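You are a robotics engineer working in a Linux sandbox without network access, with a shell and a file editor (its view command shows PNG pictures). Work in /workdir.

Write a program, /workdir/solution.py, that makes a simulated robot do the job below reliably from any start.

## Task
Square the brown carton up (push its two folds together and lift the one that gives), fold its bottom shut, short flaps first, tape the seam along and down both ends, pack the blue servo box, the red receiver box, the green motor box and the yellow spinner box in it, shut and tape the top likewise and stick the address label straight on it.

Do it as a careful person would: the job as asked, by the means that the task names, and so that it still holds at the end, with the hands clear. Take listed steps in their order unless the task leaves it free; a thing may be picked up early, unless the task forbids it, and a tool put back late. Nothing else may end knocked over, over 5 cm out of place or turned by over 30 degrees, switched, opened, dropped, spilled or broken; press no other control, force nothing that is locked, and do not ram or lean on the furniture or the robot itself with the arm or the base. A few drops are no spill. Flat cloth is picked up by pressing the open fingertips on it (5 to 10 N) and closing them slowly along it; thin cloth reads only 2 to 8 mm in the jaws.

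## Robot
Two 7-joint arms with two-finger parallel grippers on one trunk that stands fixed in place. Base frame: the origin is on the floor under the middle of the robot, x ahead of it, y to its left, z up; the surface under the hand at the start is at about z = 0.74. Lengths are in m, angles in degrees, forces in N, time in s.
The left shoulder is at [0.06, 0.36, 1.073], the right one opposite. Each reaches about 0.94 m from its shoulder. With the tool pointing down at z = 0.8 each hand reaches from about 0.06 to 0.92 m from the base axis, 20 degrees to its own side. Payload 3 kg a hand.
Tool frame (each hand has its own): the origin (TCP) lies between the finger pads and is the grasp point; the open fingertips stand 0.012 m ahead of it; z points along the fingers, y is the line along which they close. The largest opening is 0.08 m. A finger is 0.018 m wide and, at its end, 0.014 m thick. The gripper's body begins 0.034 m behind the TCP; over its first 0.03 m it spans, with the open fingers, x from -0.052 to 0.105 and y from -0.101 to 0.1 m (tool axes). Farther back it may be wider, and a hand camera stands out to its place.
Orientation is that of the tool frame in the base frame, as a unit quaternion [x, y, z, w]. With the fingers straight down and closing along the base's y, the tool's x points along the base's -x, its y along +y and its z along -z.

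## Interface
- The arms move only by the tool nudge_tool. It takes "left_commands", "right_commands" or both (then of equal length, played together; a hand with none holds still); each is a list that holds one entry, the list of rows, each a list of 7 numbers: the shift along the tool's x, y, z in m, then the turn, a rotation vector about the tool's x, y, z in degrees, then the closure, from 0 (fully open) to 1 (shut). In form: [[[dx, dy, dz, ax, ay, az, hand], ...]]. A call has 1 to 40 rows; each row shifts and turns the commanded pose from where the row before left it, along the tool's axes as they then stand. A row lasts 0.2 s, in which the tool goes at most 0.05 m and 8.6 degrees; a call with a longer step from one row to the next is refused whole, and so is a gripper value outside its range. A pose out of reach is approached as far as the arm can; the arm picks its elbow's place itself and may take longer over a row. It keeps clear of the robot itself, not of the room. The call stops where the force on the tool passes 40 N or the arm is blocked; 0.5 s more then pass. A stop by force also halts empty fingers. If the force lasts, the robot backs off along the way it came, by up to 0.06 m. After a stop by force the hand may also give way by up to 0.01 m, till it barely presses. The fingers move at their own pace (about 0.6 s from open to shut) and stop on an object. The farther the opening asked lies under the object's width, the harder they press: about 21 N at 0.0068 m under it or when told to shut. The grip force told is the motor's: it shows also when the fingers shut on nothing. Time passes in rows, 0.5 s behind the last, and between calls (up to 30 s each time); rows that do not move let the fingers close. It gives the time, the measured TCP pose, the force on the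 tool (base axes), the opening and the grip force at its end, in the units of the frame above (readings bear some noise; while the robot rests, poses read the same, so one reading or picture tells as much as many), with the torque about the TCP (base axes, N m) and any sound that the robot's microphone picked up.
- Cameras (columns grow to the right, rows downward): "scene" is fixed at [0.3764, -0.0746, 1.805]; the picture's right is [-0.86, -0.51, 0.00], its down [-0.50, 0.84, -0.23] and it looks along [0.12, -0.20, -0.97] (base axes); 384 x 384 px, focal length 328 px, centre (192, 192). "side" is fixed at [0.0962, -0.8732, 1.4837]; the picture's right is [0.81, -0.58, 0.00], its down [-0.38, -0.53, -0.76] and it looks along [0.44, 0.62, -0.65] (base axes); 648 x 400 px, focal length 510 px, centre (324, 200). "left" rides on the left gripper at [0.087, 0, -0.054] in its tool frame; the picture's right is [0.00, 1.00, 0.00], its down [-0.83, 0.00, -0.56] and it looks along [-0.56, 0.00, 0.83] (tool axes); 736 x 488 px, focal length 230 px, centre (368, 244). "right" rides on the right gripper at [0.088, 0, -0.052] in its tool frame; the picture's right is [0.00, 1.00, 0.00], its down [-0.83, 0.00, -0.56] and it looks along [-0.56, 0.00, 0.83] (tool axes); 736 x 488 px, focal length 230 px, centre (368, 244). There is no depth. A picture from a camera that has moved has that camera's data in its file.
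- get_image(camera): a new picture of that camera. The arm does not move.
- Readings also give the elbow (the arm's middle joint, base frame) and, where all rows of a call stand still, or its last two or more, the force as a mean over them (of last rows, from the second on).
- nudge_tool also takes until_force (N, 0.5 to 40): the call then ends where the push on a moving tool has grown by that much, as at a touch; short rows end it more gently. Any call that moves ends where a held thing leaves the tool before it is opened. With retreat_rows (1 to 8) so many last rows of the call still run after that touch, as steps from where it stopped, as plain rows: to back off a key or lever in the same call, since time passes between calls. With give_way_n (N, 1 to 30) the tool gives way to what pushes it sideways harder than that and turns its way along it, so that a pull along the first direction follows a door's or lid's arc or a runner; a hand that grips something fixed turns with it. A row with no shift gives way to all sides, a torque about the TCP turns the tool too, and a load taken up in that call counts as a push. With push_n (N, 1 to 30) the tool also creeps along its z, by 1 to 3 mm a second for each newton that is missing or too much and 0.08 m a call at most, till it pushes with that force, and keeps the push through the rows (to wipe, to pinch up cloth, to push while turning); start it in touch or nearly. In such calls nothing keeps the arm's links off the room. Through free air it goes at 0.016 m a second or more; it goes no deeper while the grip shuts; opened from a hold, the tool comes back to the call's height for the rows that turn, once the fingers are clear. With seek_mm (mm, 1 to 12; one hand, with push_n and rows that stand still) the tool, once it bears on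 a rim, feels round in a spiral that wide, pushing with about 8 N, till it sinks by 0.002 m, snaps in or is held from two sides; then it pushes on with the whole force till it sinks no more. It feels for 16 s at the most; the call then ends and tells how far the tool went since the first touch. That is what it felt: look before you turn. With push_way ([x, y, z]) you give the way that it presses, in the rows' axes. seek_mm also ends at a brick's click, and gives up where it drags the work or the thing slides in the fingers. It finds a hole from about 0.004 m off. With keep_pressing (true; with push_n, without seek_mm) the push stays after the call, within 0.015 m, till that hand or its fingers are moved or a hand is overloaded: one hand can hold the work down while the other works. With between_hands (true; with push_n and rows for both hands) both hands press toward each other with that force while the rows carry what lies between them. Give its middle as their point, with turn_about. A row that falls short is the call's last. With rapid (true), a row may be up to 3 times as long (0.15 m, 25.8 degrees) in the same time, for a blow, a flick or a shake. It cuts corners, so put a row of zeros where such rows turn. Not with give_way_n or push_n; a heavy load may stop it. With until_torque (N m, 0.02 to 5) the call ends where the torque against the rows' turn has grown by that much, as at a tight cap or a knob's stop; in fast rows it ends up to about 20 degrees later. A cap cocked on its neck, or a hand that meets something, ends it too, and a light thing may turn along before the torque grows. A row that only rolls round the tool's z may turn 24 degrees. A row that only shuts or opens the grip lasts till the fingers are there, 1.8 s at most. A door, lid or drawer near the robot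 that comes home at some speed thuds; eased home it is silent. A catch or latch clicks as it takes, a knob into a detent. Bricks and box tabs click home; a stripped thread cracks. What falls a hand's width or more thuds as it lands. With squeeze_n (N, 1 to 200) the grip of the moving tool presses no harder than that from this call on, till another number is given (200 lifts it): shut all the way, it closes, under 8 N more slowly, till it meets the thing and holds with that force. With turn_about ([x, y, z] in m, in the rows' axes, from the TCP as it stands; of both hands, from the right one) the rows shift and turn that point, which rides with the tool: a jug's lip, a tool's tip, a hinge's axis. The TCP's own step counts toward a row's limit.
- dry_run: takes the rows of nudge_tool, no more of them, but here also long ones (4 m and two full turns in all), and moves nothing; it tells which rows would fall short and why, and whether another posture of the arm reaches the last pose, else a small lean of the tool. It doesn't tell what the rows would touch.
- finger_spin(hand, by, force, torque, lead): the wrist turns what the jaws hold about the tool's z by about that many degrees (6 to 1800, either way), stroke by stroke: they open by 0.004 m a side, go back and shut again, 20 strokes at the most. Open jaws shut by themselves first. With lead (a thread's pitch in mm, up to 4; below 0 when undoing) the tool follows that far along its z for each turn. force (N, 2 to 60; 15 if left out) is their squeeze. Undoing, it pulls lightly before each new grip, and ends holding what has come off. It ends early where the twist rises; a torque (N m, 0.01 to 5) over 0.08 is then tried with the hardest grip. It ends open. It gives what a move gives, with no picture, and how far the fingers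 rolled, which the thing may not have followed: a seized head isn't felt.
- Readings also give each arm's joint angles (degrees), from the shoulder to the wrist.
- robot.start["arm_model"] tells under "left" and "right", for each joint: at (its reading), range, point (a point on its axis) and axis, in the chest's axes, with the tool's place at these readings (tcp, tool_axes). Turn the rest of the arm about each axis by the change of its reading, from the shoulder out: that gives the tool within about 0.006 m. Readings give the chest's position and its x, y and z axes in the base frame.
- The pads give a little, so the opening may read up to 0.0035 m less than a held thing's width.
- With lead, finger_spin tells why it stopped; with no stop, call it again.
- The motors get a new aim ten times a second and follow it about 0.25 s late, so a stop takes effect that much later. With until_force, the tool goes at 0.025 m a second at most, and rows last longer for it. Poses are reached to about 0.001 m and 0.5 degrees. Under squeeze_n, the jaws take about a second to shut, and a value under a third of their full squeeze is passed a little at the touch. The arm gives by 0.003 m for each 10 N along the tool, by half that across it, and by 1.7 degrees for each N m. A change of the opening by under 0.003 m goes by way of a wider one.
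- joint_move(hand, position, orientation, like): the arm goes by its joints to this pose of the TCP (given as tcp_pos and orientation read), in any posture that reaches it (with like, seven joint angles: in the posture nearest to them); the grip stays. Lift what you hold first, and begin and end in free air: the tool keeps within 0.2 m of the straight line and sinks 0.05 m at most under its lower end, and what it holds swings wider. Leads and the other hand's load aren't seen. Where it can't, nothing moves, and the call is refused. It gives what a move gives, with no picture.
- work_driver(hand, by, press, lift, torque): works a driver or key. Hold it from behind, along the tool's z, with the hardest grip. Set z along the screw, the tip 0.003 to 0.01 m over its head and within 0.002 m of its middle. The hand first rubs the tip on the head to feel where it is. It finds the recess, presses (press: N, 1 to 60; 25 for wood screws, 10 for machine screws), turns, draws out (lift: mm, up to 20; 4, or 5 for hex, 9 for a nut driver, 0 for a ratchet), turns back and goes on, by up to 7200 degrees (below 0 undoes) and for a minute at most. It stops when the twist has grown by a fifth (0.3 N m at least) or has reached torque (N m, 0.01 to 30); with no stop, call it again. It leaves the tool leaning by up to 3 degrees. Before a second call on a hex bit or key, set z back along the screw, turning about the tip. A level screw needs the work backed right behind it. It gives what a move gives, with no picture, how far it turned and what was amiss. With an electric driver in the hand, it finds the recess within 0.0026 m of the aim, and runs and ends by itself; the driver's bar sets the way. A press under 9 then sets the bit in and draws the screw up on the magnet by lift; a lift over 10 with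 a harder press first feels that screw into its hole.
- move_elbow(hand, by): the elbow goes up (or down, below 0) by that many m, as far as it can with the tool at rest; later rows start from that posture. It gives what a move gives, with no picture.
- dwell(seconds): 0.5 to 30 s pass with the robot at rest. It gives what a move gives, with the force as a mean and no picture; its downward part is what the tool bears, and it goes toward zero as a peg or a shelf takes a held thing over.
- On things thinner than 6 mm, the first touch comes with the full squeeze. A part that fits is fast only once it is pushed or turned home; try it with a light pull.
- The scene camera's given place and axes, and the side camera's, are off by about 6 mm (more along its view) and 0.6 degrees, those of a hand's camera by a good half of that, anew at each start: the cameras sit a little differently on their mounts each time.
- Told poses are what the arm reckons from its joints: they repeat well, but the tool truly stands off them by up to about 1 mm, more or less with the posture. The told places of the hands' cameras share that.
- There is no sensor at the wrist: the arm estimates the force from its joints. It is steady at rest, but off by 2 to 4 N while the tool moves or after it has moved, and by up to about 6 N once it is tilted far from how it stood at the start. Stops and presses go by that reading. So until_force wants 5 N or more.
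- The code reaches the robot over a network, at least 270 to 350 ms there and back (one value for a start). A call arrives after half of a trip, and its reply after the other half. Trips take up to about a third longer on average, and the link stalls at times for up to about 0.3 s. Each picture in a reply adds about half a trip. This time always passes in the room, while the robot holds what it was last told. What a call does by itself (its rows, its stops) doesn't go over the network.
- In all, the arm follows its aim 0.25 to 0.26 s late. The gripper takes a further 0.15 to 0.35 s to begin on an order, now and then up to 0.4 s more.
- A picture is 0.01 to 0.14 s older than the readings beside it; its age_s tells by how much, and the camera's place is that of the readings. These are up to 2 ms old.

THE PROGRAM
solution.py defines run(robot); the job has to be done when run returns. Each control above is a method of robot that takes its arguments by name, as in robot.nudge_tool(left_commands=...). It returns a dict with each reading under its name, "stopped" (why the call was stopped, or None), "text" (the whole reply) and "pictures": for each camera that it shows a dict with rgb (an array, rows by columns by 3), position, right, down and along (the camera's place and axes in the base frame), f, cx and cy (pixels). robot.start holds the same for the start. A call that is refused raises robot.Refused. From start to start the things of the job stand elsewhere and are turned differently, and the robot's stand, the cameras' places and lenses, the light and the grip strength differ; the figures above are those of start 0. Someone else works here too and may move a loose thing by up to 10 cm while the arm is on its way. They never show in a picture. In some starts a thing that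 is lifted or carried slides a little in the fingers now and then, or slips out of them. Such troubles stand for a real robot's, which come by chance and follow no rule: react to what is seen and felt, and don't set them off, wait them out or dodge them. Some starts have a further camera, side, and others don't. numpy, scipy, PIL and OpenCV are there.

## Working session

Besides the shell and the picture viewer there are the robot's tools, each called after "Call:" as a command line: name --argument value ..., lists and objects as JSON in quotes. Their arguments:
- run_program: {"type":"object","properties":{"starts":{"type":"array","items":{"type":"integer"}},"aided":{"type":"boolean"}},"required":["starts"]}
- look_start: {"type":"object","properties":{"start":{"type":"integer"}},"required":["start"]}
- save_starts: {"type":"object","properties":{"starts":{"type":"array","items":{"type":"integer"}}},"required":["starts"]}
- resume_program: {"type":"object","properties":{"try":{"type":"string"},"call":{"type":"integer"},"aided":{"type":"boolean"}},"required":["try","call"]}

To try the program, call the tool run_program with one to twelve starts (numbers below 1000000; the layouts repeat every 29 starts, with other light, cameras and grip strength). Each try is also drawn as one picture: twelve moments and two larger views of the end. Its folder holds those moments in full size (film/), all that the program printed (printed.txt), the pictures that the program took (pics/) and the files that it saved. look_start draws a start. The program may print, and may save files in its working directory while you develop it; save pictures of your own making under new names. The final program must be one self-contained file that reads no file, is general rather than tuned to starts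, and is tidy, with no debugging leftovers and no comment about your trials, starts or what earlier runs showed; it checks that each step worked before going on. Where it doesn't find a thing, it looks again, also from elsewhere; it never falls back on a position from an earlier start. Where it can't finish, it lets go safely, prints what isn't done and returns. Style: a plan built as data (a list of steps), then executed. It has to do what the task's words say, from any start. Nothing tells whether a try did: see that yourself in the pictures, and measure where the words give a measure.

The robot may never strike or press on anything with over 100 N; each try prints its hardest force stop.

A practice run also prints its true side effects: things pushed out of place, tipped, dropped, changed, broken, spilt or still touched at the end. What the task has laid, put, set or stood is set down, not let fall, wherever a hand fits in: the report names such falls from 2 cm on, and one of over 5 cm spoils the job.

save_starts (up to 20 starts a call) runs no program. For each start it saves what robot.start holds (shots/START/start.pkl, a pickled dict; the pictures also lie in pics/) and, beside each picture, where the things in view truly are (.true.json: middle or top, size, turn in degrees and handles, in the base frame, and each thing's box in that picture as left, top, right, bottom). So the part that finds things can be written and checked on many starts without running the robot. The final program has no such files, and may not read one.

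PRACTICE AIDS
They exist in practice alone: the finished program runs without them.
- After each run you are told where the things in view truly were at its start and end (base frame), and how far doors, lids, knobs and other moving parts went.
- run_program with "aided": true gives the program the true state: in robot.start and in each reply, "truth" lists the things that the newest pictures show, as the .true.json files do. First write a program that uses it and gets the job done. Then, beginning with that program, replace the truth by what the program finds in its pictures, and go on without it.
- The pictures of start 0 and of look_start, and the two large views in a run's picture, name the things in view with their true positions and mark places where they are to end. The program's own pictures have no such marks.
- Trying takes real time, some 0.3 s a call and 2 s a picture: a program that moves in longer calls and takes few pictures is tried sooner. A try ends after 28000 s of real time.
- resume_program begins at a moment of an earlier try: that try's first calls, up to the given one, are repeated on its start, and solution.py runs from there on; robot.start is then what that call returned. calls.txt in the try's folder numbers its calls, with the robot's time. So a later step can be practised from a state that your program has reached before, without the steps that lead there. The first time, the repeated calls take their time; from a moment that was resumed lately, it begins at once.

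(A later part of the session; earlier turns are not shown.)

```bash
cd /workdir; cat src/p4*.py src/p5*.py
```

```text
# ---------------------------------------------------------------- the things

class Carton:
    """Where the carton is and how it stands: lying (middle None) with its wall's angle, or upright with its flaps'."""

    def __init__(self, site, middle, angles, skew=0.0):
        self.site, self.middle, self.angles, self.skew = vec(*site), middle, vec(*angles), skew

    def top(self):
        """The height of the shut flaps."""
        return self.middle + HEIGHT + CARD

    def shape(self, *angles):
        return tube_shape(angles[0]) if self.middle is None else upright_shape(self.middle, *angles)

    def pieces(self):
        return [at(self.site, piece) for piece in self.shape(*self.angles, self.skew)]

    def solids(self):
        if self.middle is None:
            corners = np.vstack(self.shape(*self.angles))
            return [Solid(at(self.site, block(corners.min(axis=0), corners.max(axis=0))))]
        return [Solid(piece) for piece in self.pieces()]

    def fitted(self, pictures, values, leeway, **options):
        """The carton fitted to the pictures from these values on, and the share of its outline that agrees."""
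        spread = SITE_SPREAD + (leeway,) * len(self.angles) + (2,)
        values, support = fit(pictures, "card", standing(self.shape), values, spread, **options)
        return Carton(values[:3], self.middle, values[3:-1], values[-1]), support

    def values(self):
        return vec(*self.site, *self.angles, self.skew)

    def refit(self, pictures):
        """The carton as the pictures show it near its site, with any angles."""
        choices = np.arange(2, 120, 8) if self.middle is None else np.arange(-110, 91, 10)
        model, values = standing(self.shape), self.fitted(pictures, self.values(), 5)[0].values()
        for index in range(3, len(values) - 1):
            trials = [np.where(np.arange(len(values)) == index, angle, values) for angle in (values[index], *choices)]
            values = max(trials, key=lambda trial: overlap(pictures, "card", model(trial)) - 2 * abs(trial - values).sum())
        return self.fitted(pictures, values, 10)

    def seek(self, pictures, reach=0.14):
        """The same, if it may have been moved."""
        found, (x, y, yaw) = self.refit(pictures), self.site
        others = [(2,), (30,), (60,), (88,)] if self.middle is None else [found[0].angles]
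        for angles in [self.angles] + others:
            if found[1] < 0.55:
                region = x - reach, x + reach, y - reach, y + reach
                site = search(pictures, "card", self.shape(*angles), yaw + np.arange(-84, 85, 6), region)[0]
                found = max(found, Carton(site, self.middle, angles).refit(pictures), key=lambda entry: entry[1])
        return found


Grasp = namedtuple("Grasp", "shortfall hand quarter tilt askew")


class Box:
    """A box, with its size as it stands and the height that it stands on."""

    def __init__(self, site, size, base=TABLE):
        self.site, self.size, self.base = vec(*site), size, base

    def corners(self):
        return at(self.site, box_shape(self.size, self.base)[0])

    def solids(self):
        return [Solid(self.corners())]

    def pose(self, grasp, askew=0):
        R = turn(Z, self.site[2] + 90 * grasp.quarter + askew) @ DOWN @ turn(Y, grasp.tilt)
        return vec(*self.site[:2], self.base + self.size[2] - 0.001), R

    def width(self, grasp):
        return self.size[1 - grasp.quarter % 2]

    def opening(self, grasp):
        return min(self.width(grasp) + 0.022, 0.08)


class Gun:
    """The tape gun, lying on its proper side (1) or on the other one (-1)."""

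    def __init__(self, site, side=1):
        self.site, self.side = vec(*site), side

    def pieces(self):
        return [at(self.site, piece) for piece in gun_shape(self.side)]

    def blocks(self):
        (x, y), top = GUN_ROLL, GUN_Z + 0.029
        parts = [((x - a, y - b, TABLE), (x + a, y + b, top)) for a, b in ((0.055, 0.03), (0.03, 0.055))]
        parts += [((-0.07, -0.013, TABLE), (0.013, 0.03, top)), GUN_HANDLE]
        return [at(self.site, block(*part) * (1, self.side, 1)) for part in parts]

    def solids(self):
        return [Solid(corners) for corners in self.blocks()]


class Feeder:
    def __init__(self, site):
        self.site = vec(*site)

    def solids(self):
        label = block((-LABEL[0] / 2, -0.046, LABEL_Z - 0.006), (LABEL[0] / 2, 0.046, LABEL_Z + 0.002))
        return [Solid(at(self.site, corners)) for corners in (block(*FEEDER), label)]


# ---------------------------------------------------------------- where to work

ELBOW_ROOM = 0.012
SQUARING_SHIFT = 0.036
PACKING_TILTS, ANY_TILTS = (22, 12, 30), (10, 0, 22, -12, 34, 46)


def filled(pieces):
    """Points all over the pieces."""
    return np.vstack([a + (b - a) * np.linspace(0, 1, 2 + int(np.linalg.norm(b - a) / 0.025))[:, None]
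                      for piece in pieces for a, b in itertools.combinations(piece, 2)])


def thinned(points, pitch=0.012):
    return points[np.unique(np.round(points / pitch), axis=0, return_index=True)[1]]


def lack(needed, had):
    return np.maximum(needed - had, 0)


class Stage:
    """The room that the hands and the carton need at one place of work, in the carton's frame."""

    def __init__(self, wish, footing, pieces, pairs=(), left=(), right=()):
        self.wish, self.footing = vec(*wish), footing
        self.poses = {"left": [*left, *(pair[0] for pair in pairs)], "right": [*right, *(pair[1] for pair in pairs)]}
        points = np.vstack([filled(pieces)] + [hand_points(pose) for hand in HANDS for pose in self.poses[hand]])
        self.points = thinned(points[(points[:, 2] < TABLE + 0.11) | (points[:, 0] > 0.16)])

    def costs(self, bench, sites):
        """How unfit each of these sites, all of one yaw, is for the work."""
        shifts, yaw = (sites * (1, 1, 0))[:, None], (0, 0, sites[0, 2])
        points = at(yaw, self.points) + shifts
        room = clearance(points, bench.fixtures())
        cost = 3 * lack(0.02, room) + 12 * lack(0.006, room) + 4 * lack(bench.front + self.footing, sites[:, 0])
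        for hand in HANDS:
            p, R = map(np.array, zip(*placed(yaw, self.poses[hand])))
            cost += 8 * lack(strain(hand, p + shifts, R).max(axis=1), 0)
        for box in bench.boxes.values():
            cost += 0.012 * (clearance(points, box.solids()) < ELBOW_ROOM)
        return cost + np.linalg.norm((sites - self.wish) * (0.5, 1, 0.002), axis=1)

    def cost(self, bench, site):
        return self.costs(bench, vec(*site)[None])[0]

    def best_site(self, bench, extra=lambda sites: 0):
        grids = [self.wish + plane(ramp(-0.09, 0.09, 0.01), ramp(-0.09, 0.06, 0.01), yaw).reshape(-1, 3) for yaw in (-10, -5, 0, 5, 10)]
        return np.vstack(grids)[np.argmin(np.concatenate([self.costs(bench, sites) + extra(sites) for sites in grids]))]


def tape_poses(top):
    return [taping(LENGTH + 0.022, top - 0.055, 112), taping(LENGTH, top, 110), taping(-LENGTH - 0.01, top, 20),
            taping(-LENGTH - 0.01, top - 0.055, 20), taping(-LENGTH - 0.05, top - 0.055, 55)]


def stages():
    """The places where the carton is opened, where its bottom is shut, where it is packed, and labelled."""
    high, low, squared = ON_FLAPS + HEIGHT + CARD, ON_BOTTOM + HEIGHT + CARD, (0, -SQUARING_SHIFT - 0.005, 0)
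    return {
        "lying": Stage((0.53, -0.3, 0), 0.09, tube_shape(2) + [at(squared, piece) for piece in tube_shape(90) + tube_shape(135)],
                       [(backstop(-0.012, 8), lifter(0, -0.012)), (backstop(0, 28), lifter(90, 0))]
                       + [placed(squared, clamp(TABLE + 0.108, LENGTH + out, 35, 0)) for out in (0, 0.03)]),
        "bottom up": Stage((0.565, -0.31, 0), 0.115, [np.vstack([ring(0.135, z) for z in (TABLE, high)])],
                           [clamp(ON_FLAPS, LENGTH + 0.03, 15, 90), placed((0, 0, 90), on_short_flaps(-25)),
                            on_long_flaps(ON_FLAPS, -25), clamp(ON_FLAPS - 0.015, WIDTH + 0.02, 35, -90),
                            clamp(ON_FLAPS - 0.015, WIDTH, 35, -90)],
                           [over_seam(high, 0), beside_seam(high, 0)], tape_poses(high)),
        "top up": Stage((0.545, -0.315, 0), 0.105, upright_shape(ON_BOTTOM, -60, -25, -125, -125),
                        [clamp(ON_BOTTOM + 0.015, WIDTH + out, 28, 90) for out in (0, 0.03)]
                        + [in_long_flaps(-125), on_long_flaps(ON_BOTTOM, -78)],
                        [on_rim(0), over_seam(low, 0), beside_seam(low, 0)], tape_poses(low) + [on_short_flap(X, -30)]),
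        "label": Stage((0.56, -0.31, 0), 0.08, upright_shape(ON_BOTTOM, 90, 90, 90, 90), [],
                       [on_label(0.015, 0), on_label(0.1, 0)], [laying(angle) for angle in (51, 13)]),
    }


class Bench:
    """What is known of the table and the things on it."""

    def __init__(self, front, mat, leaflet):
        self.front, self.mat, self.leaflet = front, mat, leaflet
        self.feeder = self.gun = None
        self.boxes, self.misses = {}, []

    def area(self):
        return self.front, self.front + 0.52, self.mat - 0.85, self.mat - 0.015

    def fixtures(self, gun=True):
        leaflet = Solid(block((0, -0.8, 0), (0.1, -0.2, 0.3)) @ turn(Y, 30).T + vec(self.leaflet, 0, TABLE))
        kit = Solid(block((0, self.mat - 1.2, TABLE), (1.2, self.mat - 0.88, TABLE + 0.075)))
        return [leaflet, kit] + self.feeder.solids() + (self.gun.solids() if gun else [])

    def solids(self, but=None):
        """Everything on the table except the carton and the named thing."""
        return self.fixtures(but != "gun") + [box.solids()[0] for name, box in self.boxes.items() if name != but]

    def shortfall(self, hand, pose, opening, solids):
        """What a hand lacks in room and reach to come to a pose on a box, and a lesser cost for comfort."""
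        cloths = Solid(block((0, self.mat + 0.025, TABLE), (1.2, 0.6, TABLE + 0.085)))
        way = pose, backed(pose, 0.03), backed(pose, 0.075), moved(backed(pose, 0.075), Z * 0.05)
        points, twist = np.vstack([hand_points(station, opening) for station in way]), wrist_turn(hand, pose)
        room, from_cloths = min(clearance(points, solids), points[:, 2].min() - TABLE), clearance(points, [cloths])
        missed = sum(other == hand and np.linalg.norm(p - pose[0]) < 0.012 and np.linalg.norm(between(R, pose[1])) < 0.4
                     for other, (p, R) in self.misses)
        return (lack(0.005, room) + lack(strain(hand, *pose), 0.012) + 0.001 * lack(twist, 138) + 0.1 * lack(-0.01, from_cloths)
                + 0.02 * missed,
                0.1 * lack(0.015, min(room, from_cloths)) + 3e-6 * twist)

    def best_grasp(self, box, solids, tilts=ANY_TILTS, hands=HANDS):
        """The grasp with most room and easiest reach."""
        ranked = []
        for choice in itertools.product(hands, range(4), tilts, (0, -12, 12)):
            grasp = Grasp(0, *choice)
            shortfall, cost = self.shortfall(grasp.hand, box.pose(grasp, grasp.askew), box.opening(grasp), solids)
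            cost += 2e-5 * (abs(grasp.tilt - tilts[0]) + 4 * abs(grasp.askew)) + 0.02 * box.width(grasp) + 5e-4 * (grasp.hand == "left")
            ranked.append((shortfall + cost, grasp._replace(shortfall=shortfall)))
        return min(ranked)[1]

    def packing_grasp(self, box, solids):
        return self.best_grasp(box, solids, PACKING_TILTS, ["right"])

    def slide(self, start, goal):
        """The sites through which the flat carton is best drawn from one site to another."""
        points, fixtures = thinned(filled(tube_shape(2))), self.fixtures()
        first, last = beside(start, 0, -0.075), beside(goal, 0, -0.075)
        ways = [np.vstack([np.linspace(first, first + (last - first) * shares + vec(*detour, 0), 7),
                           np.linspace(first + (last - first) * shares + vec(*detour, 0), last, 7)[1:]])
                for shares in ((0.5, 0.5, 0.5), (0.7, 0.7, 0.1), (0.1, 0.1, 0.9), (1, 0, 0.5), (0, 1, 0.5))
                for detour in ((0, 0), (-0.025, 0), (0, 0.02), (0, -0.02))]

        def cost(way):
            room = clearance(np.array([at(beside(site, 0, 0.075), points) for site in way]), fixtures)
            return np.sum(lack(0.015, room)) + 0.05 * np.linalg.norm(np.diff(way[:, :2], axis=0), axis=1).sum()

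        return [beside(site, 0, 0.075) for site in min(ways, key=cost)]

    def spot_for(self, name, grasp, busy, carton):
        """The box put down anew, out of the busy points, where it can be taken from beside the carton's solids."""
        box, solids = self.boxes[name], self.solids(name)
        on_gun = hand_points(placed(self.gun.site, [ON_GUN])[0], 0.075)
        busy = np.vstack([busy, on_gun[on_gun[:, 2] < TABLE + 0.075]])
        grid = plane(ramp(self.front + 0.045, 0.84, 0.015), ramp(self.mat - 0.78, self.mat - 0.04, 0.015), TABLE + 0.02).reshape(-1, 3)
        room = np.minimum(clearance(grid[:, None], solids), cKDTree(busy[:, :2]).query(grid[:, :2])[0])
        costs = (6 * lack(0.06, room) + 0.3 * np.linalg.norm(grid[:, :2] - box.site[:2], axis=1)
                 + 6 * lack(strain(grasp.hand, grid, DOWN), 0.03))
        ranked = []
        for index, heading in itertools.product(np.argsort(costs)[:90], (0, 90, 180, -90)):
            there = Box((*grid[index, :2], heading - 90 * grasp.quarter), box.size)
            shortfall = (self.shortfall(grasp.hand, there.pose(grasp), box.opening(grasp), solids)[0]
                         + lack(0.014, clearance(busy, there.solids())) + lack(0.012, clearance(filled([there.corners()]), solids)))
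            ranked.append((costs[index] + 30 * shortfall + 1e-4 * abs(wrap(there.site[2] - box.site[2])), there))
        ranked = sorted(ranked, key=lambda entry: entry[0])[:30]
        return min(ranked, key=lambda entry: entry[0] + 20 * self.packing_grasp(entry[1], solids + carton).shortfall)[1]

    def spot_for_gun(self, carton):
        """Where the gun can be laid down from hanging by its handle's end."""
        solids, points = self.solids("gun") + carton, thinned(filled(Gun((0, 0, 0)).blocks()))

        def cost(site):
            poses = placed(site, [by_gun_end(1, angle, 0.01) for angle in (0, 45, 90)] + [ON_GUN])
            room = clearance(np.vstack([at(site, points)] + [hand_points(pose, 0.056) for pose in poses]), solids)
            return (lack(0.03, room) + 3 * lack(0.008, room) + lack(self.front + 0.06, at(site, (*GUN_ROLL, 0))[0])
                    + sum(lack(strain("right", *pose), -0.01) + 0.002 * lack(wrist_turn("right", pose), 140) for pose in poses))

        return min(itertools.product(ramp(self.front + 0.1, 0.72, 0.025), ramp(self.mat - 0.8, self.mat - 0.5, 0.025),
                                     (-30, -45, -60, 45, 60, 80)), key=cost)


# ---------------------------------------------------------------- finding things

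SURVEY = [
    (view((0.45, 0.02, 1.15), (0.72, -0.06, TABLE), 80), view((0.44, -0.5, 1.15), (0.66, -0.5, TABLE), 90)),
    (view((0.42, 0.08, 1.02), (0.78, -0.2, TABLE), 52), view((0.44, -0.62, 1.02), (0.82, -0.42, TABLE), 118)),
    (view((0.58, 0.06, 1.08), (0.64, 0.01, TABLE), 55), view((0.6, -0.6, 1.08), (0.65, -0.57, TABLE), 125)),
    (view((0.66, 0.13, 1.12), (0.66, -0.17, TABLE), 0), view((0.58, -0.66, 1.12), (0.58, -0.38, TABLE), 180)),
]
SITE_SPREAD = (0.02, 0.02, 20)


class Eyes:
    """The cameras on the hands."""

    def __init__(self, robot, arms):
        self.robot, self.arms = robot, arms
        self.mounts, self.casts = {hand: np.zeros(6) for hand in HANDS}, {}

    def look(self, *hands, hiding=True):
        """Pictures by these hands' cameras; what the other hand may cover is left out."""
        pictures = [Picture(hand, self.robot.get_image(camera=hand)["pictures"][hand], self.arms.width(hand), self.mounts[hand])
                    for hand in hands]
        for picture in pictures if self.casts else ():
            other = HANDS[picture.hand == "left"]
            points = hand_points(self.arms.pose(other), self.arms.width(other))
            ahead = points[(points - picture.eye) @ picture.axes[:, 2] > 0.02]
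            picture.hide([ahead] if hiding and len(ahead) else [])
            picture.balance(self.casts[picture.hand])
        return pictures

    def survey(self, ceiling):
        """Pictures of the whole table. The first survey also calibrates the cameras."""
        pictures = []
        self.arms.opening.update(left=0.08, right=0.08)
        for pair in SURVEY:
            self.arms.travel(ceiling, *pair)
            pictures += self.look(*HANDS)
        if not self.casts:
            self.mounts = calibrate(pictures)
            for picture in pictures:
                picture.correct(self.mounts[picture.hand])
            self.casts = {hand: table_cast([p for p in pictures if p.hand == hand]) for hand in HANDS}
            for picture in pictures:
                picture.balance(self.casts[picture.hand])
        return pictures

    def slide_of(self, picture, kind, corners, bend):
        """How a thing has slid in the right hand, as (x, z, turn about y), and the support.

        Its corners are given in the tool's frame. It may also have bent or twisted about the axis bend.
        """
        p, R = self.arms.pose("right")

        def model(values):
            x, z, pitch, y, bent = values
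            return [p + (corners @ (turn(Y, pitch) @ turn(bend, bent)).T + vec(x, y, z)) @ R.T]

        values, support = fit([picture], kind, model, np.zeros(5), (0.006, 0.005, 5, 0.001, 2), (24, 16, 12, 8, 5, 3, 3))
        return values[:3], support


def likeliest(candidates, enough=1.0):
    """Of (thing, support) pairs the best supported one, or the first that has enough."""
    best = None, -1.0
    for candidate in candidates:
        best = max(best, candidate, key=lambda entry: entry[1])
        if best[1] >= enough:
            break
    return best


def find(pictures, kind, pieces, yaws, region, turns=(0,), count=1, **options):
    """Fits of a rigid shape, each as (site, support)."""
    return [fit(pictures, kind, standing(lambda: pieces), site + Z * extra, SITE_SPREAD, **options)
            for site in search(pictures, kind, pieces, yaws, region, count) for extra in turns]


def find_gun(pictures, bench):
    pictures = [picture for picture in pictures if picture.hand == "right"]
    region = bench.front + 0.05, bench.front + 0.65, -1.0, -0.35
    return likeliest(((Gun(site, side), support) for side in (1, -1)
                      for site, support in find(pictures, "gun", gun_shape(side), np.arange(-180, 180, 6), region, count=2)), 0.6)


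def find_feeder(pictures, bench):
    """The feeder, at the site of its label."""
    region, fits = (bench.front + 0.1, bench.front + 0.6, -0.35, bench.mat), []
    for site, support in find(pictures, "dark", feeder_shape(), np.arange(-45, 46, 6), region, (-30, 0, 30), 3):
        site, more = find_label(pictures, site)
        fits.append((Feeder(site), (support + more) / 2))
    return likeliest(fits)


def find_flat(pictures, bench):
    site, support = find(pictures, "card", tube_shape(2), np.arange(-90, 90, 6), bench.area())[0]
    return Carton(site, None, [2]), support


def find_box(pictures, name, region, bases):
    """A box that stands on any of its faces, at one of these heights."""
    def fits(size, base):
        site, support = likeliest(find(pictures, name, box_shape(size, base), np.arange(0, 180, 15), region,
                                       range(0, 180, 30), 3, reaches=(6, 4, 3, 3)))
        return Box(site, size, base), support - 0.05 * (size != BOXES[name])

    a, b, c = BOXES[name]
    return likeliest((fits(size, base) for base in bases for size in ((a, b, c), (c, b, a), (a, c, b))), 0.65)


def find_label(pictures, site, z=LABEL_Z - 0.001, leeway=1):
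    """The label near a site, lying flat at a height."""
    return fit(pictures, "paper", standing(lambda: label_shape(z)), site, leeway * vec(0.004, 0.004, 2), np.repeat((6 * leeway, 4, 3), 2))


def tape_cover(pictures, carton):
    """The taped share of the seam, and of the upper part of the near and the far wall."""
    end, top = LENGTH + CARD, carton.top()

    def share(views, line):
        points = at(carton.site, line + vec(-0.055, -0.008, 0.008, 0.055)[:, None, None] * Y)
        browns = [sample([picture], "brown", points) for picture in views]
        return np.mean(np.max([np.min(b[1:3], axis=0) - np.mean(b[::3], axis=0) for b in browns], axis=0) > 0.13)

    walls = [share([p for p in pictures if side * (p.eye[0] - carton.site[0]) > end],
                   np.linspace((side * end, 0, top - 0.01), (side * end, 0, top - 0.035), 10)) for side in (-1, 1)]
    return [share(pictures, np.linspace((0.008 - end, 0, top), (end - 0.008, 0, top), 50)), *walls]
```

```bash
cd /workdir; sed -n 1,360p src/p6*.py
```

```text
# ---------------------------------------------------------------- the job

# Where the hands wait, and the arms' joint angles there; those with which the right arm handles the label.
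PARK = {"left": (vec(0.35, 0.35, 1.1), DOWN), "right": (vec(0.45, -0.62, 1.1), DOWN)}
POSTURE = {"left": (0, -50, 0, 157, 0, 74, 0), "right": (-33, -15, 0, 130, 0, 65, -33)}
ELBOW_OUT = (-100, 36, 110, 150, -112, 35, 8)

# Opening the flat carton: the raised wall's angle and how far each hand pushes its fold in.
POP = [(0, 0.002), (6, 0.002), (6, 0.008), (12, 0.006), (18, 0.005), (24, 0.004), (30, 0.003)] + [(a, 0.002) for a in range(34, 91, 4)]

# The tape gun's way, in stretches. Each has the roller's stations as (x beyond the carton's end, z over its top, pitch),
# a pace, and perhaps the push (x, z) with which the carton should bear the roller at its end.
UP_FAR_END = [
    ([(0.03, 0.06, 100), (0.021, 0, 108), (0.019, -0.054, 112)], 0.015, None),
    ([(0.001, -0.038, 112)], 0.003, None),
    ([(0.001, -0.003, 112)], 0.006, None),
    ([(0.001, 0.012, 112), (0.002, 0.019, 108), (-0.006, 0.019, 97), (-0.008, 0.011, 95)], 0.003, (0, 2)),
    ([(-0.014, 0.008, 93)], 0.003, (0, 8)),
    ([(-0.034, 0.008, 89)], 0.005, (0, 8)),
    ([(-0.068, 0.008, 85)], 0.006, (0, 8)),
]
DOWN_NEAR_END = [
    ([(-0.105, 0.008, 83)], 0.008, (0, 8)),
    ([(-0.062, 0.008, 80)], 0.008, (0, 8)),
    ([(-0.025, 0.008, 72), (0.002, 0.008, 62)], 0.008, None),
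    ([(0.016, 0.008, 55), (0.015, -0.003, 20), (0.007, -0.005, 20)], 0.004, (-6, 0)),
    ([(0.007, -0.017, 20)], 0.004, (-6, 0)),
    ([(0.007, -0.044, 20)], 0.006, None),
    ([(0.018, -0.05, 25), (0.02, -0.05, 55), (0.064, -0.05, 55)], 0.005, None),
    ([(0.074, 0.05, 62)], 0.02, None),
]
GUN_STIFFNESS = 2000

# Where the left camera looks at the carton from, as (x, y, height over it); the right one stands opposite.
SIDE_VIEWS = (-0.08, 0.2, 0.17), (0.05, 0.22, 0.26)


class Roller:
    """Leads the held tape gun over the carton. Its slide along the handle is felt, its slide across is seen."""

    def __init__(self, arms, eyes, carton):
        self.arms, self.eyes, self.carton = arms, eyes, carton
        self.handle = (block(*GUN_HANDLE) - Z * GUN_Z - GUN_GRASP) @ DOWN
        self.slide, self.first, self.rest = np.zeros(3), np.zeros(3), None
        self.see_slide()
        self.first, self.slide = self.slide, np.zeros(3)

    def see_slide(self):
        require(self.arms.width("right") > 0.01, "the tape gun slipped out")
        slide, support = self.eyes.slide_of(*self.eyes.look("right"), "red", self.handle, Z)
        if support > 0.5:
            self.slide[1:] = (slide - self.first)[1:]

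    def run(self, stretches, end):
        arms, site, top = self.arms, self.carton.site, self.carton.top()
        for stations, pace, push in stretches:
            self.see_slide()
            way = placed(site, [taping(end * (LENGTH + x), top + z, pitch) for x, z, pitch in stations])
            arms.go("right", *(allow_for(self.slide, pose) for pose in way), pace=pace, degrees=3.5)
            self.rest = arms.force("right") if self.rest is None else self.rest
            if push:
                wanted = vec(push[0], 0, push[1])
                missing = (wanted - arms.force("right") + self.rest) @ unit(wanted)
                self.slide[0] = np.clip(self.slide[0] + missing / GUN_STIFFNESS, -0.02, 0.012)


class Job:
    def __init__(self, robot):
        self.arms = Arms(robot)
        self.eyes = Eyes(robot, self.arms)
        self.stages, self.sites, self.packed = stages(), {}, {}
        self.bench = self.carton = self.doubted = self.sought = self.gun_home = None
        self.laden, self.put_down = (), None

    # ---- getting about, and looking

    def ceiling(self):
        """The height at which a hand passes over everything."""
        return max(TABLE + 0.115, np.vstack(self.carton.pieces())[:, 2].max() + 0.03) if self.carton else TABLE + 0.16

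    def reach(self, site, left=None, right=None, opening=0.0):
        """Take the empty hands over everything to poses of a site's frame. A hand without a pose gets out of the way."""
        poses = {hand: pose for hand, pose in zip(HANDS, (left, right)) if pose and hand not in self.laden}
        self.arms.opening.update(dict.fromkeys(poses, opening))
        self.arms.travel(self.ceiling() + 0.1 * bool(self.laden), **{**PARK, **dict(zip(poses, placed(site, poses.values())))})
        self.arms.settle()

    def park(self, *hands):
        """Take empty hands to where they wait, and undo what their arms have wound up."""
        for hand in hands:
            with contextlib.suppress(OutOfReach):
                self.arms.travel(self.ceiling() + 0.06, **{hand: PARK[hand]}, tries=1)
            self.arms.take_posture(hand, PARK[hand], POSTURE[hand])

    def look_from(self, **views):
        self.reach((0, 0, 0), **{hand: within_reach(hand, pose) for hand, pose in views.items()}, opening=0.08)
        return self.eyes.look(*(hand for hand in views if hand not in self.laden))

    def look_over(self, site, height, aside=0.13):
        """Two pictures of a place, by the nearer hand."""
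        hand = "left" if site[1] > -0.22 else "right"
        views = placed((*site[:2], 0), [facing(-aside, y, height, TABLE) for y in (-0.05, 0.05)])
        return [picture for pose in views for picture in self.look_from(**{hand: pose})]

    def hidden(self, pictures, *things):
        for picture, thing in itertools.product(pictures, things):
            picture.hide(thing.pieces())
        return pictures

    def locate(self, name, pictures, finder, *hiding, enough=0.5):
        """Find a thing in the pictures, and look closer if they leave a doubt."""
        thing, support = finder(self.hidden(pictures, *hiding))
        if support < enough:
            closer = self.hidden(self.look_over(thing.site, max(self.ceiling() + 0.1, 1.0)), *hiding)
            thing, support = likeliest([(thing, min(support, 0.4)), finder(closer), finder(pictures + closer)])
        require(support > 0.35, f"the {name} isn't found")
        return thing

    def take_stock(self):
        """Find everything that is still on the table."""
        pictures = self.eyes.survey(self.ceiling())
        bench = self.bench = self.bench or Bench(*table_edges(pictures), leaflet_foot(pictures))
        self.carton = self.carton or self.locate("carton", pictures, lambda seen: find_flat(seen, bench))
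        bench.feeder = bench.feeder or self.locate("label", pictures, lambda seen: find_feeder(seen, bench))
        tall = [self.carton] * (self.carton.middle is not None)
        bench.gun = self.locate("tape gun", pictures, lambda seen: find_gun(seen, bench), *tall)
        for name in BOXES:
            if name not in self.packed:
                self.locate_box(name, self.hidden(pictures, bench.gun))

    def locate_box(self, name, pictures):
        """A box stands on the table, unless it has fallen into the carton or onto something."""
        bench, (x, y, _) = self.bench, self.carton.site
        box, support = find_box(pictures, name, bench.area(), [TABLE])
        if support < 0.5 and self.carton.middle == ON_BOTTOM:
            bases = [FLOOR] + [other.base + other.size[2] for other in self.packed.values()]
            inside, more = find_box(self.look_over(self.carton.site, 1.04, 0.04), name, (x - 0.1, x + 0.1, y - 0.07, y + 0.07), bases)
            if more > max(support, 0.25):
                self.packed[name] = inside
                bench.boxes.pop(name, None)
                return
        strayed = name == self.sought or (name in bench.boxes and math.dist(box.site[:2], bench.boxes[name].site[:2]) > 0.012)
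        if support < 0.5 or strayed:
            bases, region = TABLE + vec(0, 0.02, 0.04, 0.075, 0.115), np.add(bench.area(), (-0.02, 0, 0, 0.05))
            box = self.locate(f"{name} box", pictures, lambda seen: find_box(seen, name, region, bases), bench.gun, enough=1.1)
        bench.boxes[name] = box

    def see_carton(self):
        """Look at the carton from two sides and take its site and angles from the pictures, which are given back."""
        corners, pictures = np.vstack(self.carton.pieces()), []
        middle, top = (corners.min(axis=0) + corners.max(axis=0)) / 2, corners[:, 2].max()
        for x, y, above in SIDE_VIEWS:
            height, target = max(top, TABLE + 0.1) + above, max(top - 0.04, TABLE)
            pair = placed((*middle[:2], 0), [facing(x, y, height, target), facing(-x, -y, height, target)])
            pictures += self.look_from(**dict(zip(HANDS, pair)))
            carton, support = self.carton.seek(pictures)
            if support > 0.52 and len(pictures) > 1:
                break
        require(support > 0.4, "the carton isn't found")
        self.carton = carton
        return pictures

    def confirm_carton(self, *hands):
        """A last look from close by; gives the carton's site. A doubt that a full look has cleared isn't raised again."""
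        carton, doubted = self.carton, self.doubted
        found, support = carton.fitted(self.eyes.look(*hands), carton.values(), 4, reaches=(20, 12, 8, 5, 4, 3))
        if support > 0.4 and gap(found.site, carton.site) < 0.019:
            return found.site
        self.doubted = carton.site
        require(doubted is not None and gap(doubted, carton.site) < 0.005, "the carton seems to have moved")
        return carton.site

    # ---- the boxes

    def home_in(self, name, hand, kind, shape, site, pose_at, distances):
        """Bring a hand nearer to a thing in stages, with a look at each. Gives the thing's site."""
        for distance in distances:
            seen, support = fit(self.eyes.look(hand), kind, standing(lambda: shape), site, (0.006, 0.006, 5))
            require(support > 0.2 and gap(seen, site) < 0.016, f"the {name} isn't where it was")
            site = seen
            self.arms.go(hand, backed(pose_at(site), distance), **({"pace": 0.03} if distance else {"until_force": 10}))
        require(np.linalg.norm(self.arms.pose(hand)[0] - pose_at(site)[0]) < 0.005, f"the hand met something at the {name}")
        return site

    def pick(self, name, grasp):
        """Take a box up. Gives its corners in the tool's frame. A grasp that fails is remembered as a miss."""
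        arms, box, hand = self.arms, self.bench.boxes[name], grasp.hand
        self.sought = name
        self.bench.misses.append((hand, box.pose(grasp, grasp.askew)))
        self.reach((0, 0, 0), **{hand: backed(box.pose(grasp, grasp.askew), 0.075)}, opening=box.opening(grasp))
        box.site = self.home_in(f"{name} box", hand, name, box_shape(box.size, box.base), box.site,
                                lambda site: Box(site, box.size, box.base).pose(grasp, grasp.askew), (0.03, 0))
        require(abs(arms.grip(hand, 0) - box.width(grasp) + 0.0015) < 0.005, f"the {name} box isn't gripped")
        self.bench.misses.pop()
        pose = arms.aim[hand]
        self.laden, self.put_down = (hand,), lambda: self.put_back(hand, pose)
        arms.go(hand, moved(backed(pose, 0.04), Z * 0.005), pace=0.02)
        p, R = box.pose(grasp)
        return (box.corners() - p) @ R

    def bring(self, name, hand, pose):
        """Carry a box over everything to the hand's pose."""
        self.arms.travel(self.ceiling() + self.bench.boxes[name].size[2] - 0.004, **{hand: pose})
        require(self.arms.width(hand) > 0.01, f"the {name} box slipped out")

    def set_down(self, hand, pose):
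        """Lower the box from over the pose till it stands, and let it go."""
        arms = self.arms
        arms.go(hand, moved(pose, Z * 0.025), pace=0.025)
        arms.go(hand, moved(pose, Z * -0.002), until_force=8, pace=0.005)
        width = arms.width(hand)
        arms.grip(hand, min(width + 0.012, 0.08) if width > 0.01 else 0.06)
        self.laden, self.put_down = (), None
        arms.shift(hand, Z * 0.06, pace=0.015)

    def put_back(self, hand, pose):
        if self.arms.width(hand) > 0.01:
            self.arms.travel(self.ceiling() + 0.05, **{hand: moved(pose, Z * 0.04)})
            self.set_down(hand, pose)

    def put_aside(self, name, busy, carton):
        """Move a box out of the busy points, to where it can be taken from beside the carton's solids."""
        bench, box = self.bench, self.bench.boxes[name]
        grasp = bench.best_grasp(box, bench.solids(name) + self.carton.solids())
        there = bench.spot_for(name, grasp, busy, carton)
        pose = standing_on(self.pick(name, grasp), there.pose(grasp)[1], there)
        self.bring(name, grasp.hand, moved(pose, Z * 0.045))
        self.set_down(grasp.hand, pose)
        self.check_box(name, grasp.hand, there)
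        bench.boxes[name] = there

    def check_box(self, name, hand, there):
        shape = box_shape(there.size, there.base)
        site, support = fit(self.eyes.look(hand), name, standing(lambda: shape), there.site, (0.006, 0.006, 5))
        require(support > 0.22 and gap(site, there.site) < 0.025, f"the {name} box doesn't stand where it was put")
        there.site, self.sought = site, None

    def choose_sites(self):
        """Where to work. Gives the points that the work takes up."""
        self.sites = {name: stage.best_site(self.bench) for name, stage in self.stages.items() if name != "label"}
        lying, site = self.stages["lying"], self.carton.site
        if lying.cost(self.bench, site) < lying.cost(self.bench, self.sites["lying"]) + 0.03:
            self.sites["lying"] = site
        swept = [at(between_site, filled(tube_shape(2))) for between_site in self.bench.slide(site, self.sites["lying"])]
        return thinned(np.vstack([at(site, self.stages[name].points) for name, site in self.sites.items()] + swept))

    def make_room(self):
        """Put aside the boxes that are in the way of the work, or couldn't be got at beside the open carton."""
        if self.carton.angles[0] > 15:
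            return
        bench, busy = self.bench, self.choose_sites()
        carton = Carton(self.sites["top up"], ON_BOTTOM, (-45, -20, -75, -75)).solids()
        waiting = [name for name, box in bench.boxes.items() if clearance(busy, box.solids()) < ELBOW_ROOM
                   or bench.packing_grasp(box, bench.solids(name) + carton).shortfall > 0.004]
        while waiting:
            name = min(waiting, key=lambda n: bench.best_grasp(bench.boxes[n], bench.solids(n)).shortfall)
            waiting.remove(name)
            self.put_aside(name, busy, carton)

    def slot(self, box, grasp, side):
        """The box as it would stand at one side of the carton, on the floor or on a packed one; the hand's orientation."""
        offset = side * max(0.032, box.size[grasp.quarter % 2] / 2 + 0.004)
        site = beside(self.carton.site, 0, offset, -90 * (side + grasp.quarter))
        column = Box(site, (*box.size[:2], 0.2)).solids()
        tops = [other.base + other.size[2] for other in self.packed.values() if clearance(filled([other.corners()]), column) < -0.006]
        there = Box(site, box.size, max([FLOOR] + tops))
        return there, there.pose(grasp._replace(tilt=PACKING_TILTS[0]))[1]

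    def pack(self, name):
        if name in self.packed:
            return
        arms, bench, carton = self.arms, self.bench, self.carton.solids()
        if bench.packing_grasp(bench.boxes[name], bench.solids(name) + carton).shortfall > 0.005:
            self.put_aside(name, at(self.carton.site, self.stages["top up"].points), carton)
        box = bench.boxes[name]
        grasp = bench.packing_grasp(box, bench.solids(name) + carton)
        side, corners = min((1, -1), key=lambda side: self.slot(box, grasp, side)[0].base), self.pick(name, grasp)
        there, R = self.slot(box, grasp, side)
        self.bring(name, "right", (vec(*there.site[:2], 1.0), R))
        self.carton.site = self.confirm_carton("right")
        there, R = self.slot(box, grasp, side)
        pose = standing_on(corners, R, there)
        arms.go("right", moved(pose, Z * (0.92 - pose[0][2])))
        self.set_down("right", pose)
        arms.go("right", moved(pose, Z * (1.0 - pose[0][2])))
        self.check_box(name, "right", there)
        self.packed[name] = there
        del bench.boxes[name]

    # ---- the carton

    def slide_carton(self):
        """Draw the flat carton under two fingertips to the place where it is opened."""
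        self.see_carton()
        arms, start, goal = self.arms, self.carton.site, self.sites["lying"]
        if gap(start, goal) < 0.012 or self.carton.angles[0] > 15:
            return
        self.reach(start, right=on_flat(0.07), opening=0.08)
        self.confirm_carton("right")
        arms.move(right=placed(start, [on_flat(0.015)]))
        arms.move(right=placed(start, [on_flat(-0.004)]), pace=0.004)
        arms.move(right=[placed(site, [on_flat(-0.004)])[0] for site in self.bench.slide(start, goal)], pace=0.012, degrees=3)
        arms.shift("right", Z * 0.03, pace=0.01)
        self.carton.site = goal
        self.see_carton()
        require(gap(self.carton.site, goal) < 0.02, "the flat carton didn't follow the fingers")

    def square_up(self):
        """Push the folds together, lift the right one, and bend the carton on so that it springs back square."""
        arms, site, angle = self.arms, self.carton.site, self.carton.angles[0]
        stations = [(backstop(inward, np.interp(a, (30, 60), (8, 28))), lifter(a, inward)) for a, inward in POP if a >= min(angle - 6, 72)]
        outside = [moved(pose, Y * 0.014 * side) for pose, side in zip(stations[0], (1, -1))]
        self.reach(site, *(moved(pose, Z * 0.1) for pose in outside))
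        self.confirm_carton(*HANDS)
        arms.pair(site, [[moved(pose, Z * 0.008) for pose in outside]], pace=0.02)
        rest = arms.force("right")
        arms.pair(site, [outside] + stations[:3], pace=0.0025)
        if stations[3:]:
            arms.pair(site, stations[3:], pace=0.006, degrees=3)
        site = self.carton.site = beside(site, 0, -SQUARING_SHIFT)
        arms.move(right=placed(site, [bender(106, 0, 12, 0.003), bender(106, 0)]), pace=0.003, degrees=3)
        for sink in (0.003, 0.006, 0.009):
            arms.move(right=placed(site, [bender(108, -sink)]), pace=0.003)
            if (arms.force("right") - rest)[2] > 7:
                break
        arms.shift("left", at((0, 0, site[2]), (0, 0.03, 0.06)), at((0, 0, site[2]), (0, 0.1, 0.2)), pace=0.02)
        arms.move(right=placed(site, [bender(a, -sink) for a in ramp(110, 128, 2.5)]))
        arms.move(right=placed(site, [bender(a, -sink) for a in ramp(129, 137, 1)]), until_force=10)
        arms.wait(2)
        back = [bender(a, np.interp(a, (70, 100, 130), (0.008, 0.005, 0))) for a in ramp(129, 70, 3)]
        arms.move(right=placed(site, back + [moved(back[-1], vec(0, -0.05, 0.05))]))
        self.carton.angles[0] = 88
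        self.see_carton()
        require(abs(self.carton.angles[0] - 90) < 8, "the carton isn't square")

    def stand_up(self):
        """Take the carton between both hands and tip it onto its top flaps."""
        if self.carton.middle is not None:
            return
        arms, (x, y, _) = self.arms, self.sites["bottom up"]
        site, goal = beside(self.carton.site, 0, -0.108 * cos(self.carton.angles[0])), vec(x, y, 0)
        z, half = TABLE + 0.108, LENGTH - 0.0017
        self.reach(site, *clamp(z + 0.12, LENGTH + 0.03, 35, 0))
        self.confirm_carton(*HANDS)
        arms.pair(site, [clamp(z, LENGTH + 0.03, 35, 0), clamp(z, LENGTH + 0.007, 35, 0)], pace=0.025)
        arms.pair(site, [clamp(z, half, 35, 0)], pace=0.004)
        arms.pair(site, [clamp(z + 0.03, half, 35, 0), clamp(z + 0.1, half, 10, 0)], pace=0.01, degrees=3)
        self.carry([(between_site, clamp(z + 0.1, half, 10, roll, roll / 6000))
                    for between_site, roll in zip(np.linspace(site, goal, 19), np.linspace(0, 90, 19))])
        arms.pair(goal, [clamp(ON_FLAPS + 0.02, half, 15, 90, 0.015)], pace=0.012)
        arms.pair(goal, [clamp(ON_FLAPS, out, 15, 90, 0.015) for out in (half, LENGTH + 0.007, LENGTH + 0.04)], pace=0.004)
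        self.carton = Carton((x, y, 90), ON_FLAPS, (0, 0, 0, 0))
        self.see_carton()

    def carry(self, stations, **options):
        """Move both hands, with the carton between them, through (site, pair of poses in its frame)."""
        self.laden, self.put_down = HANDS, self.lower_carton
        self.arms.move(*zip(*(placed(site, pair) for site, pair in stations)), **options)
```

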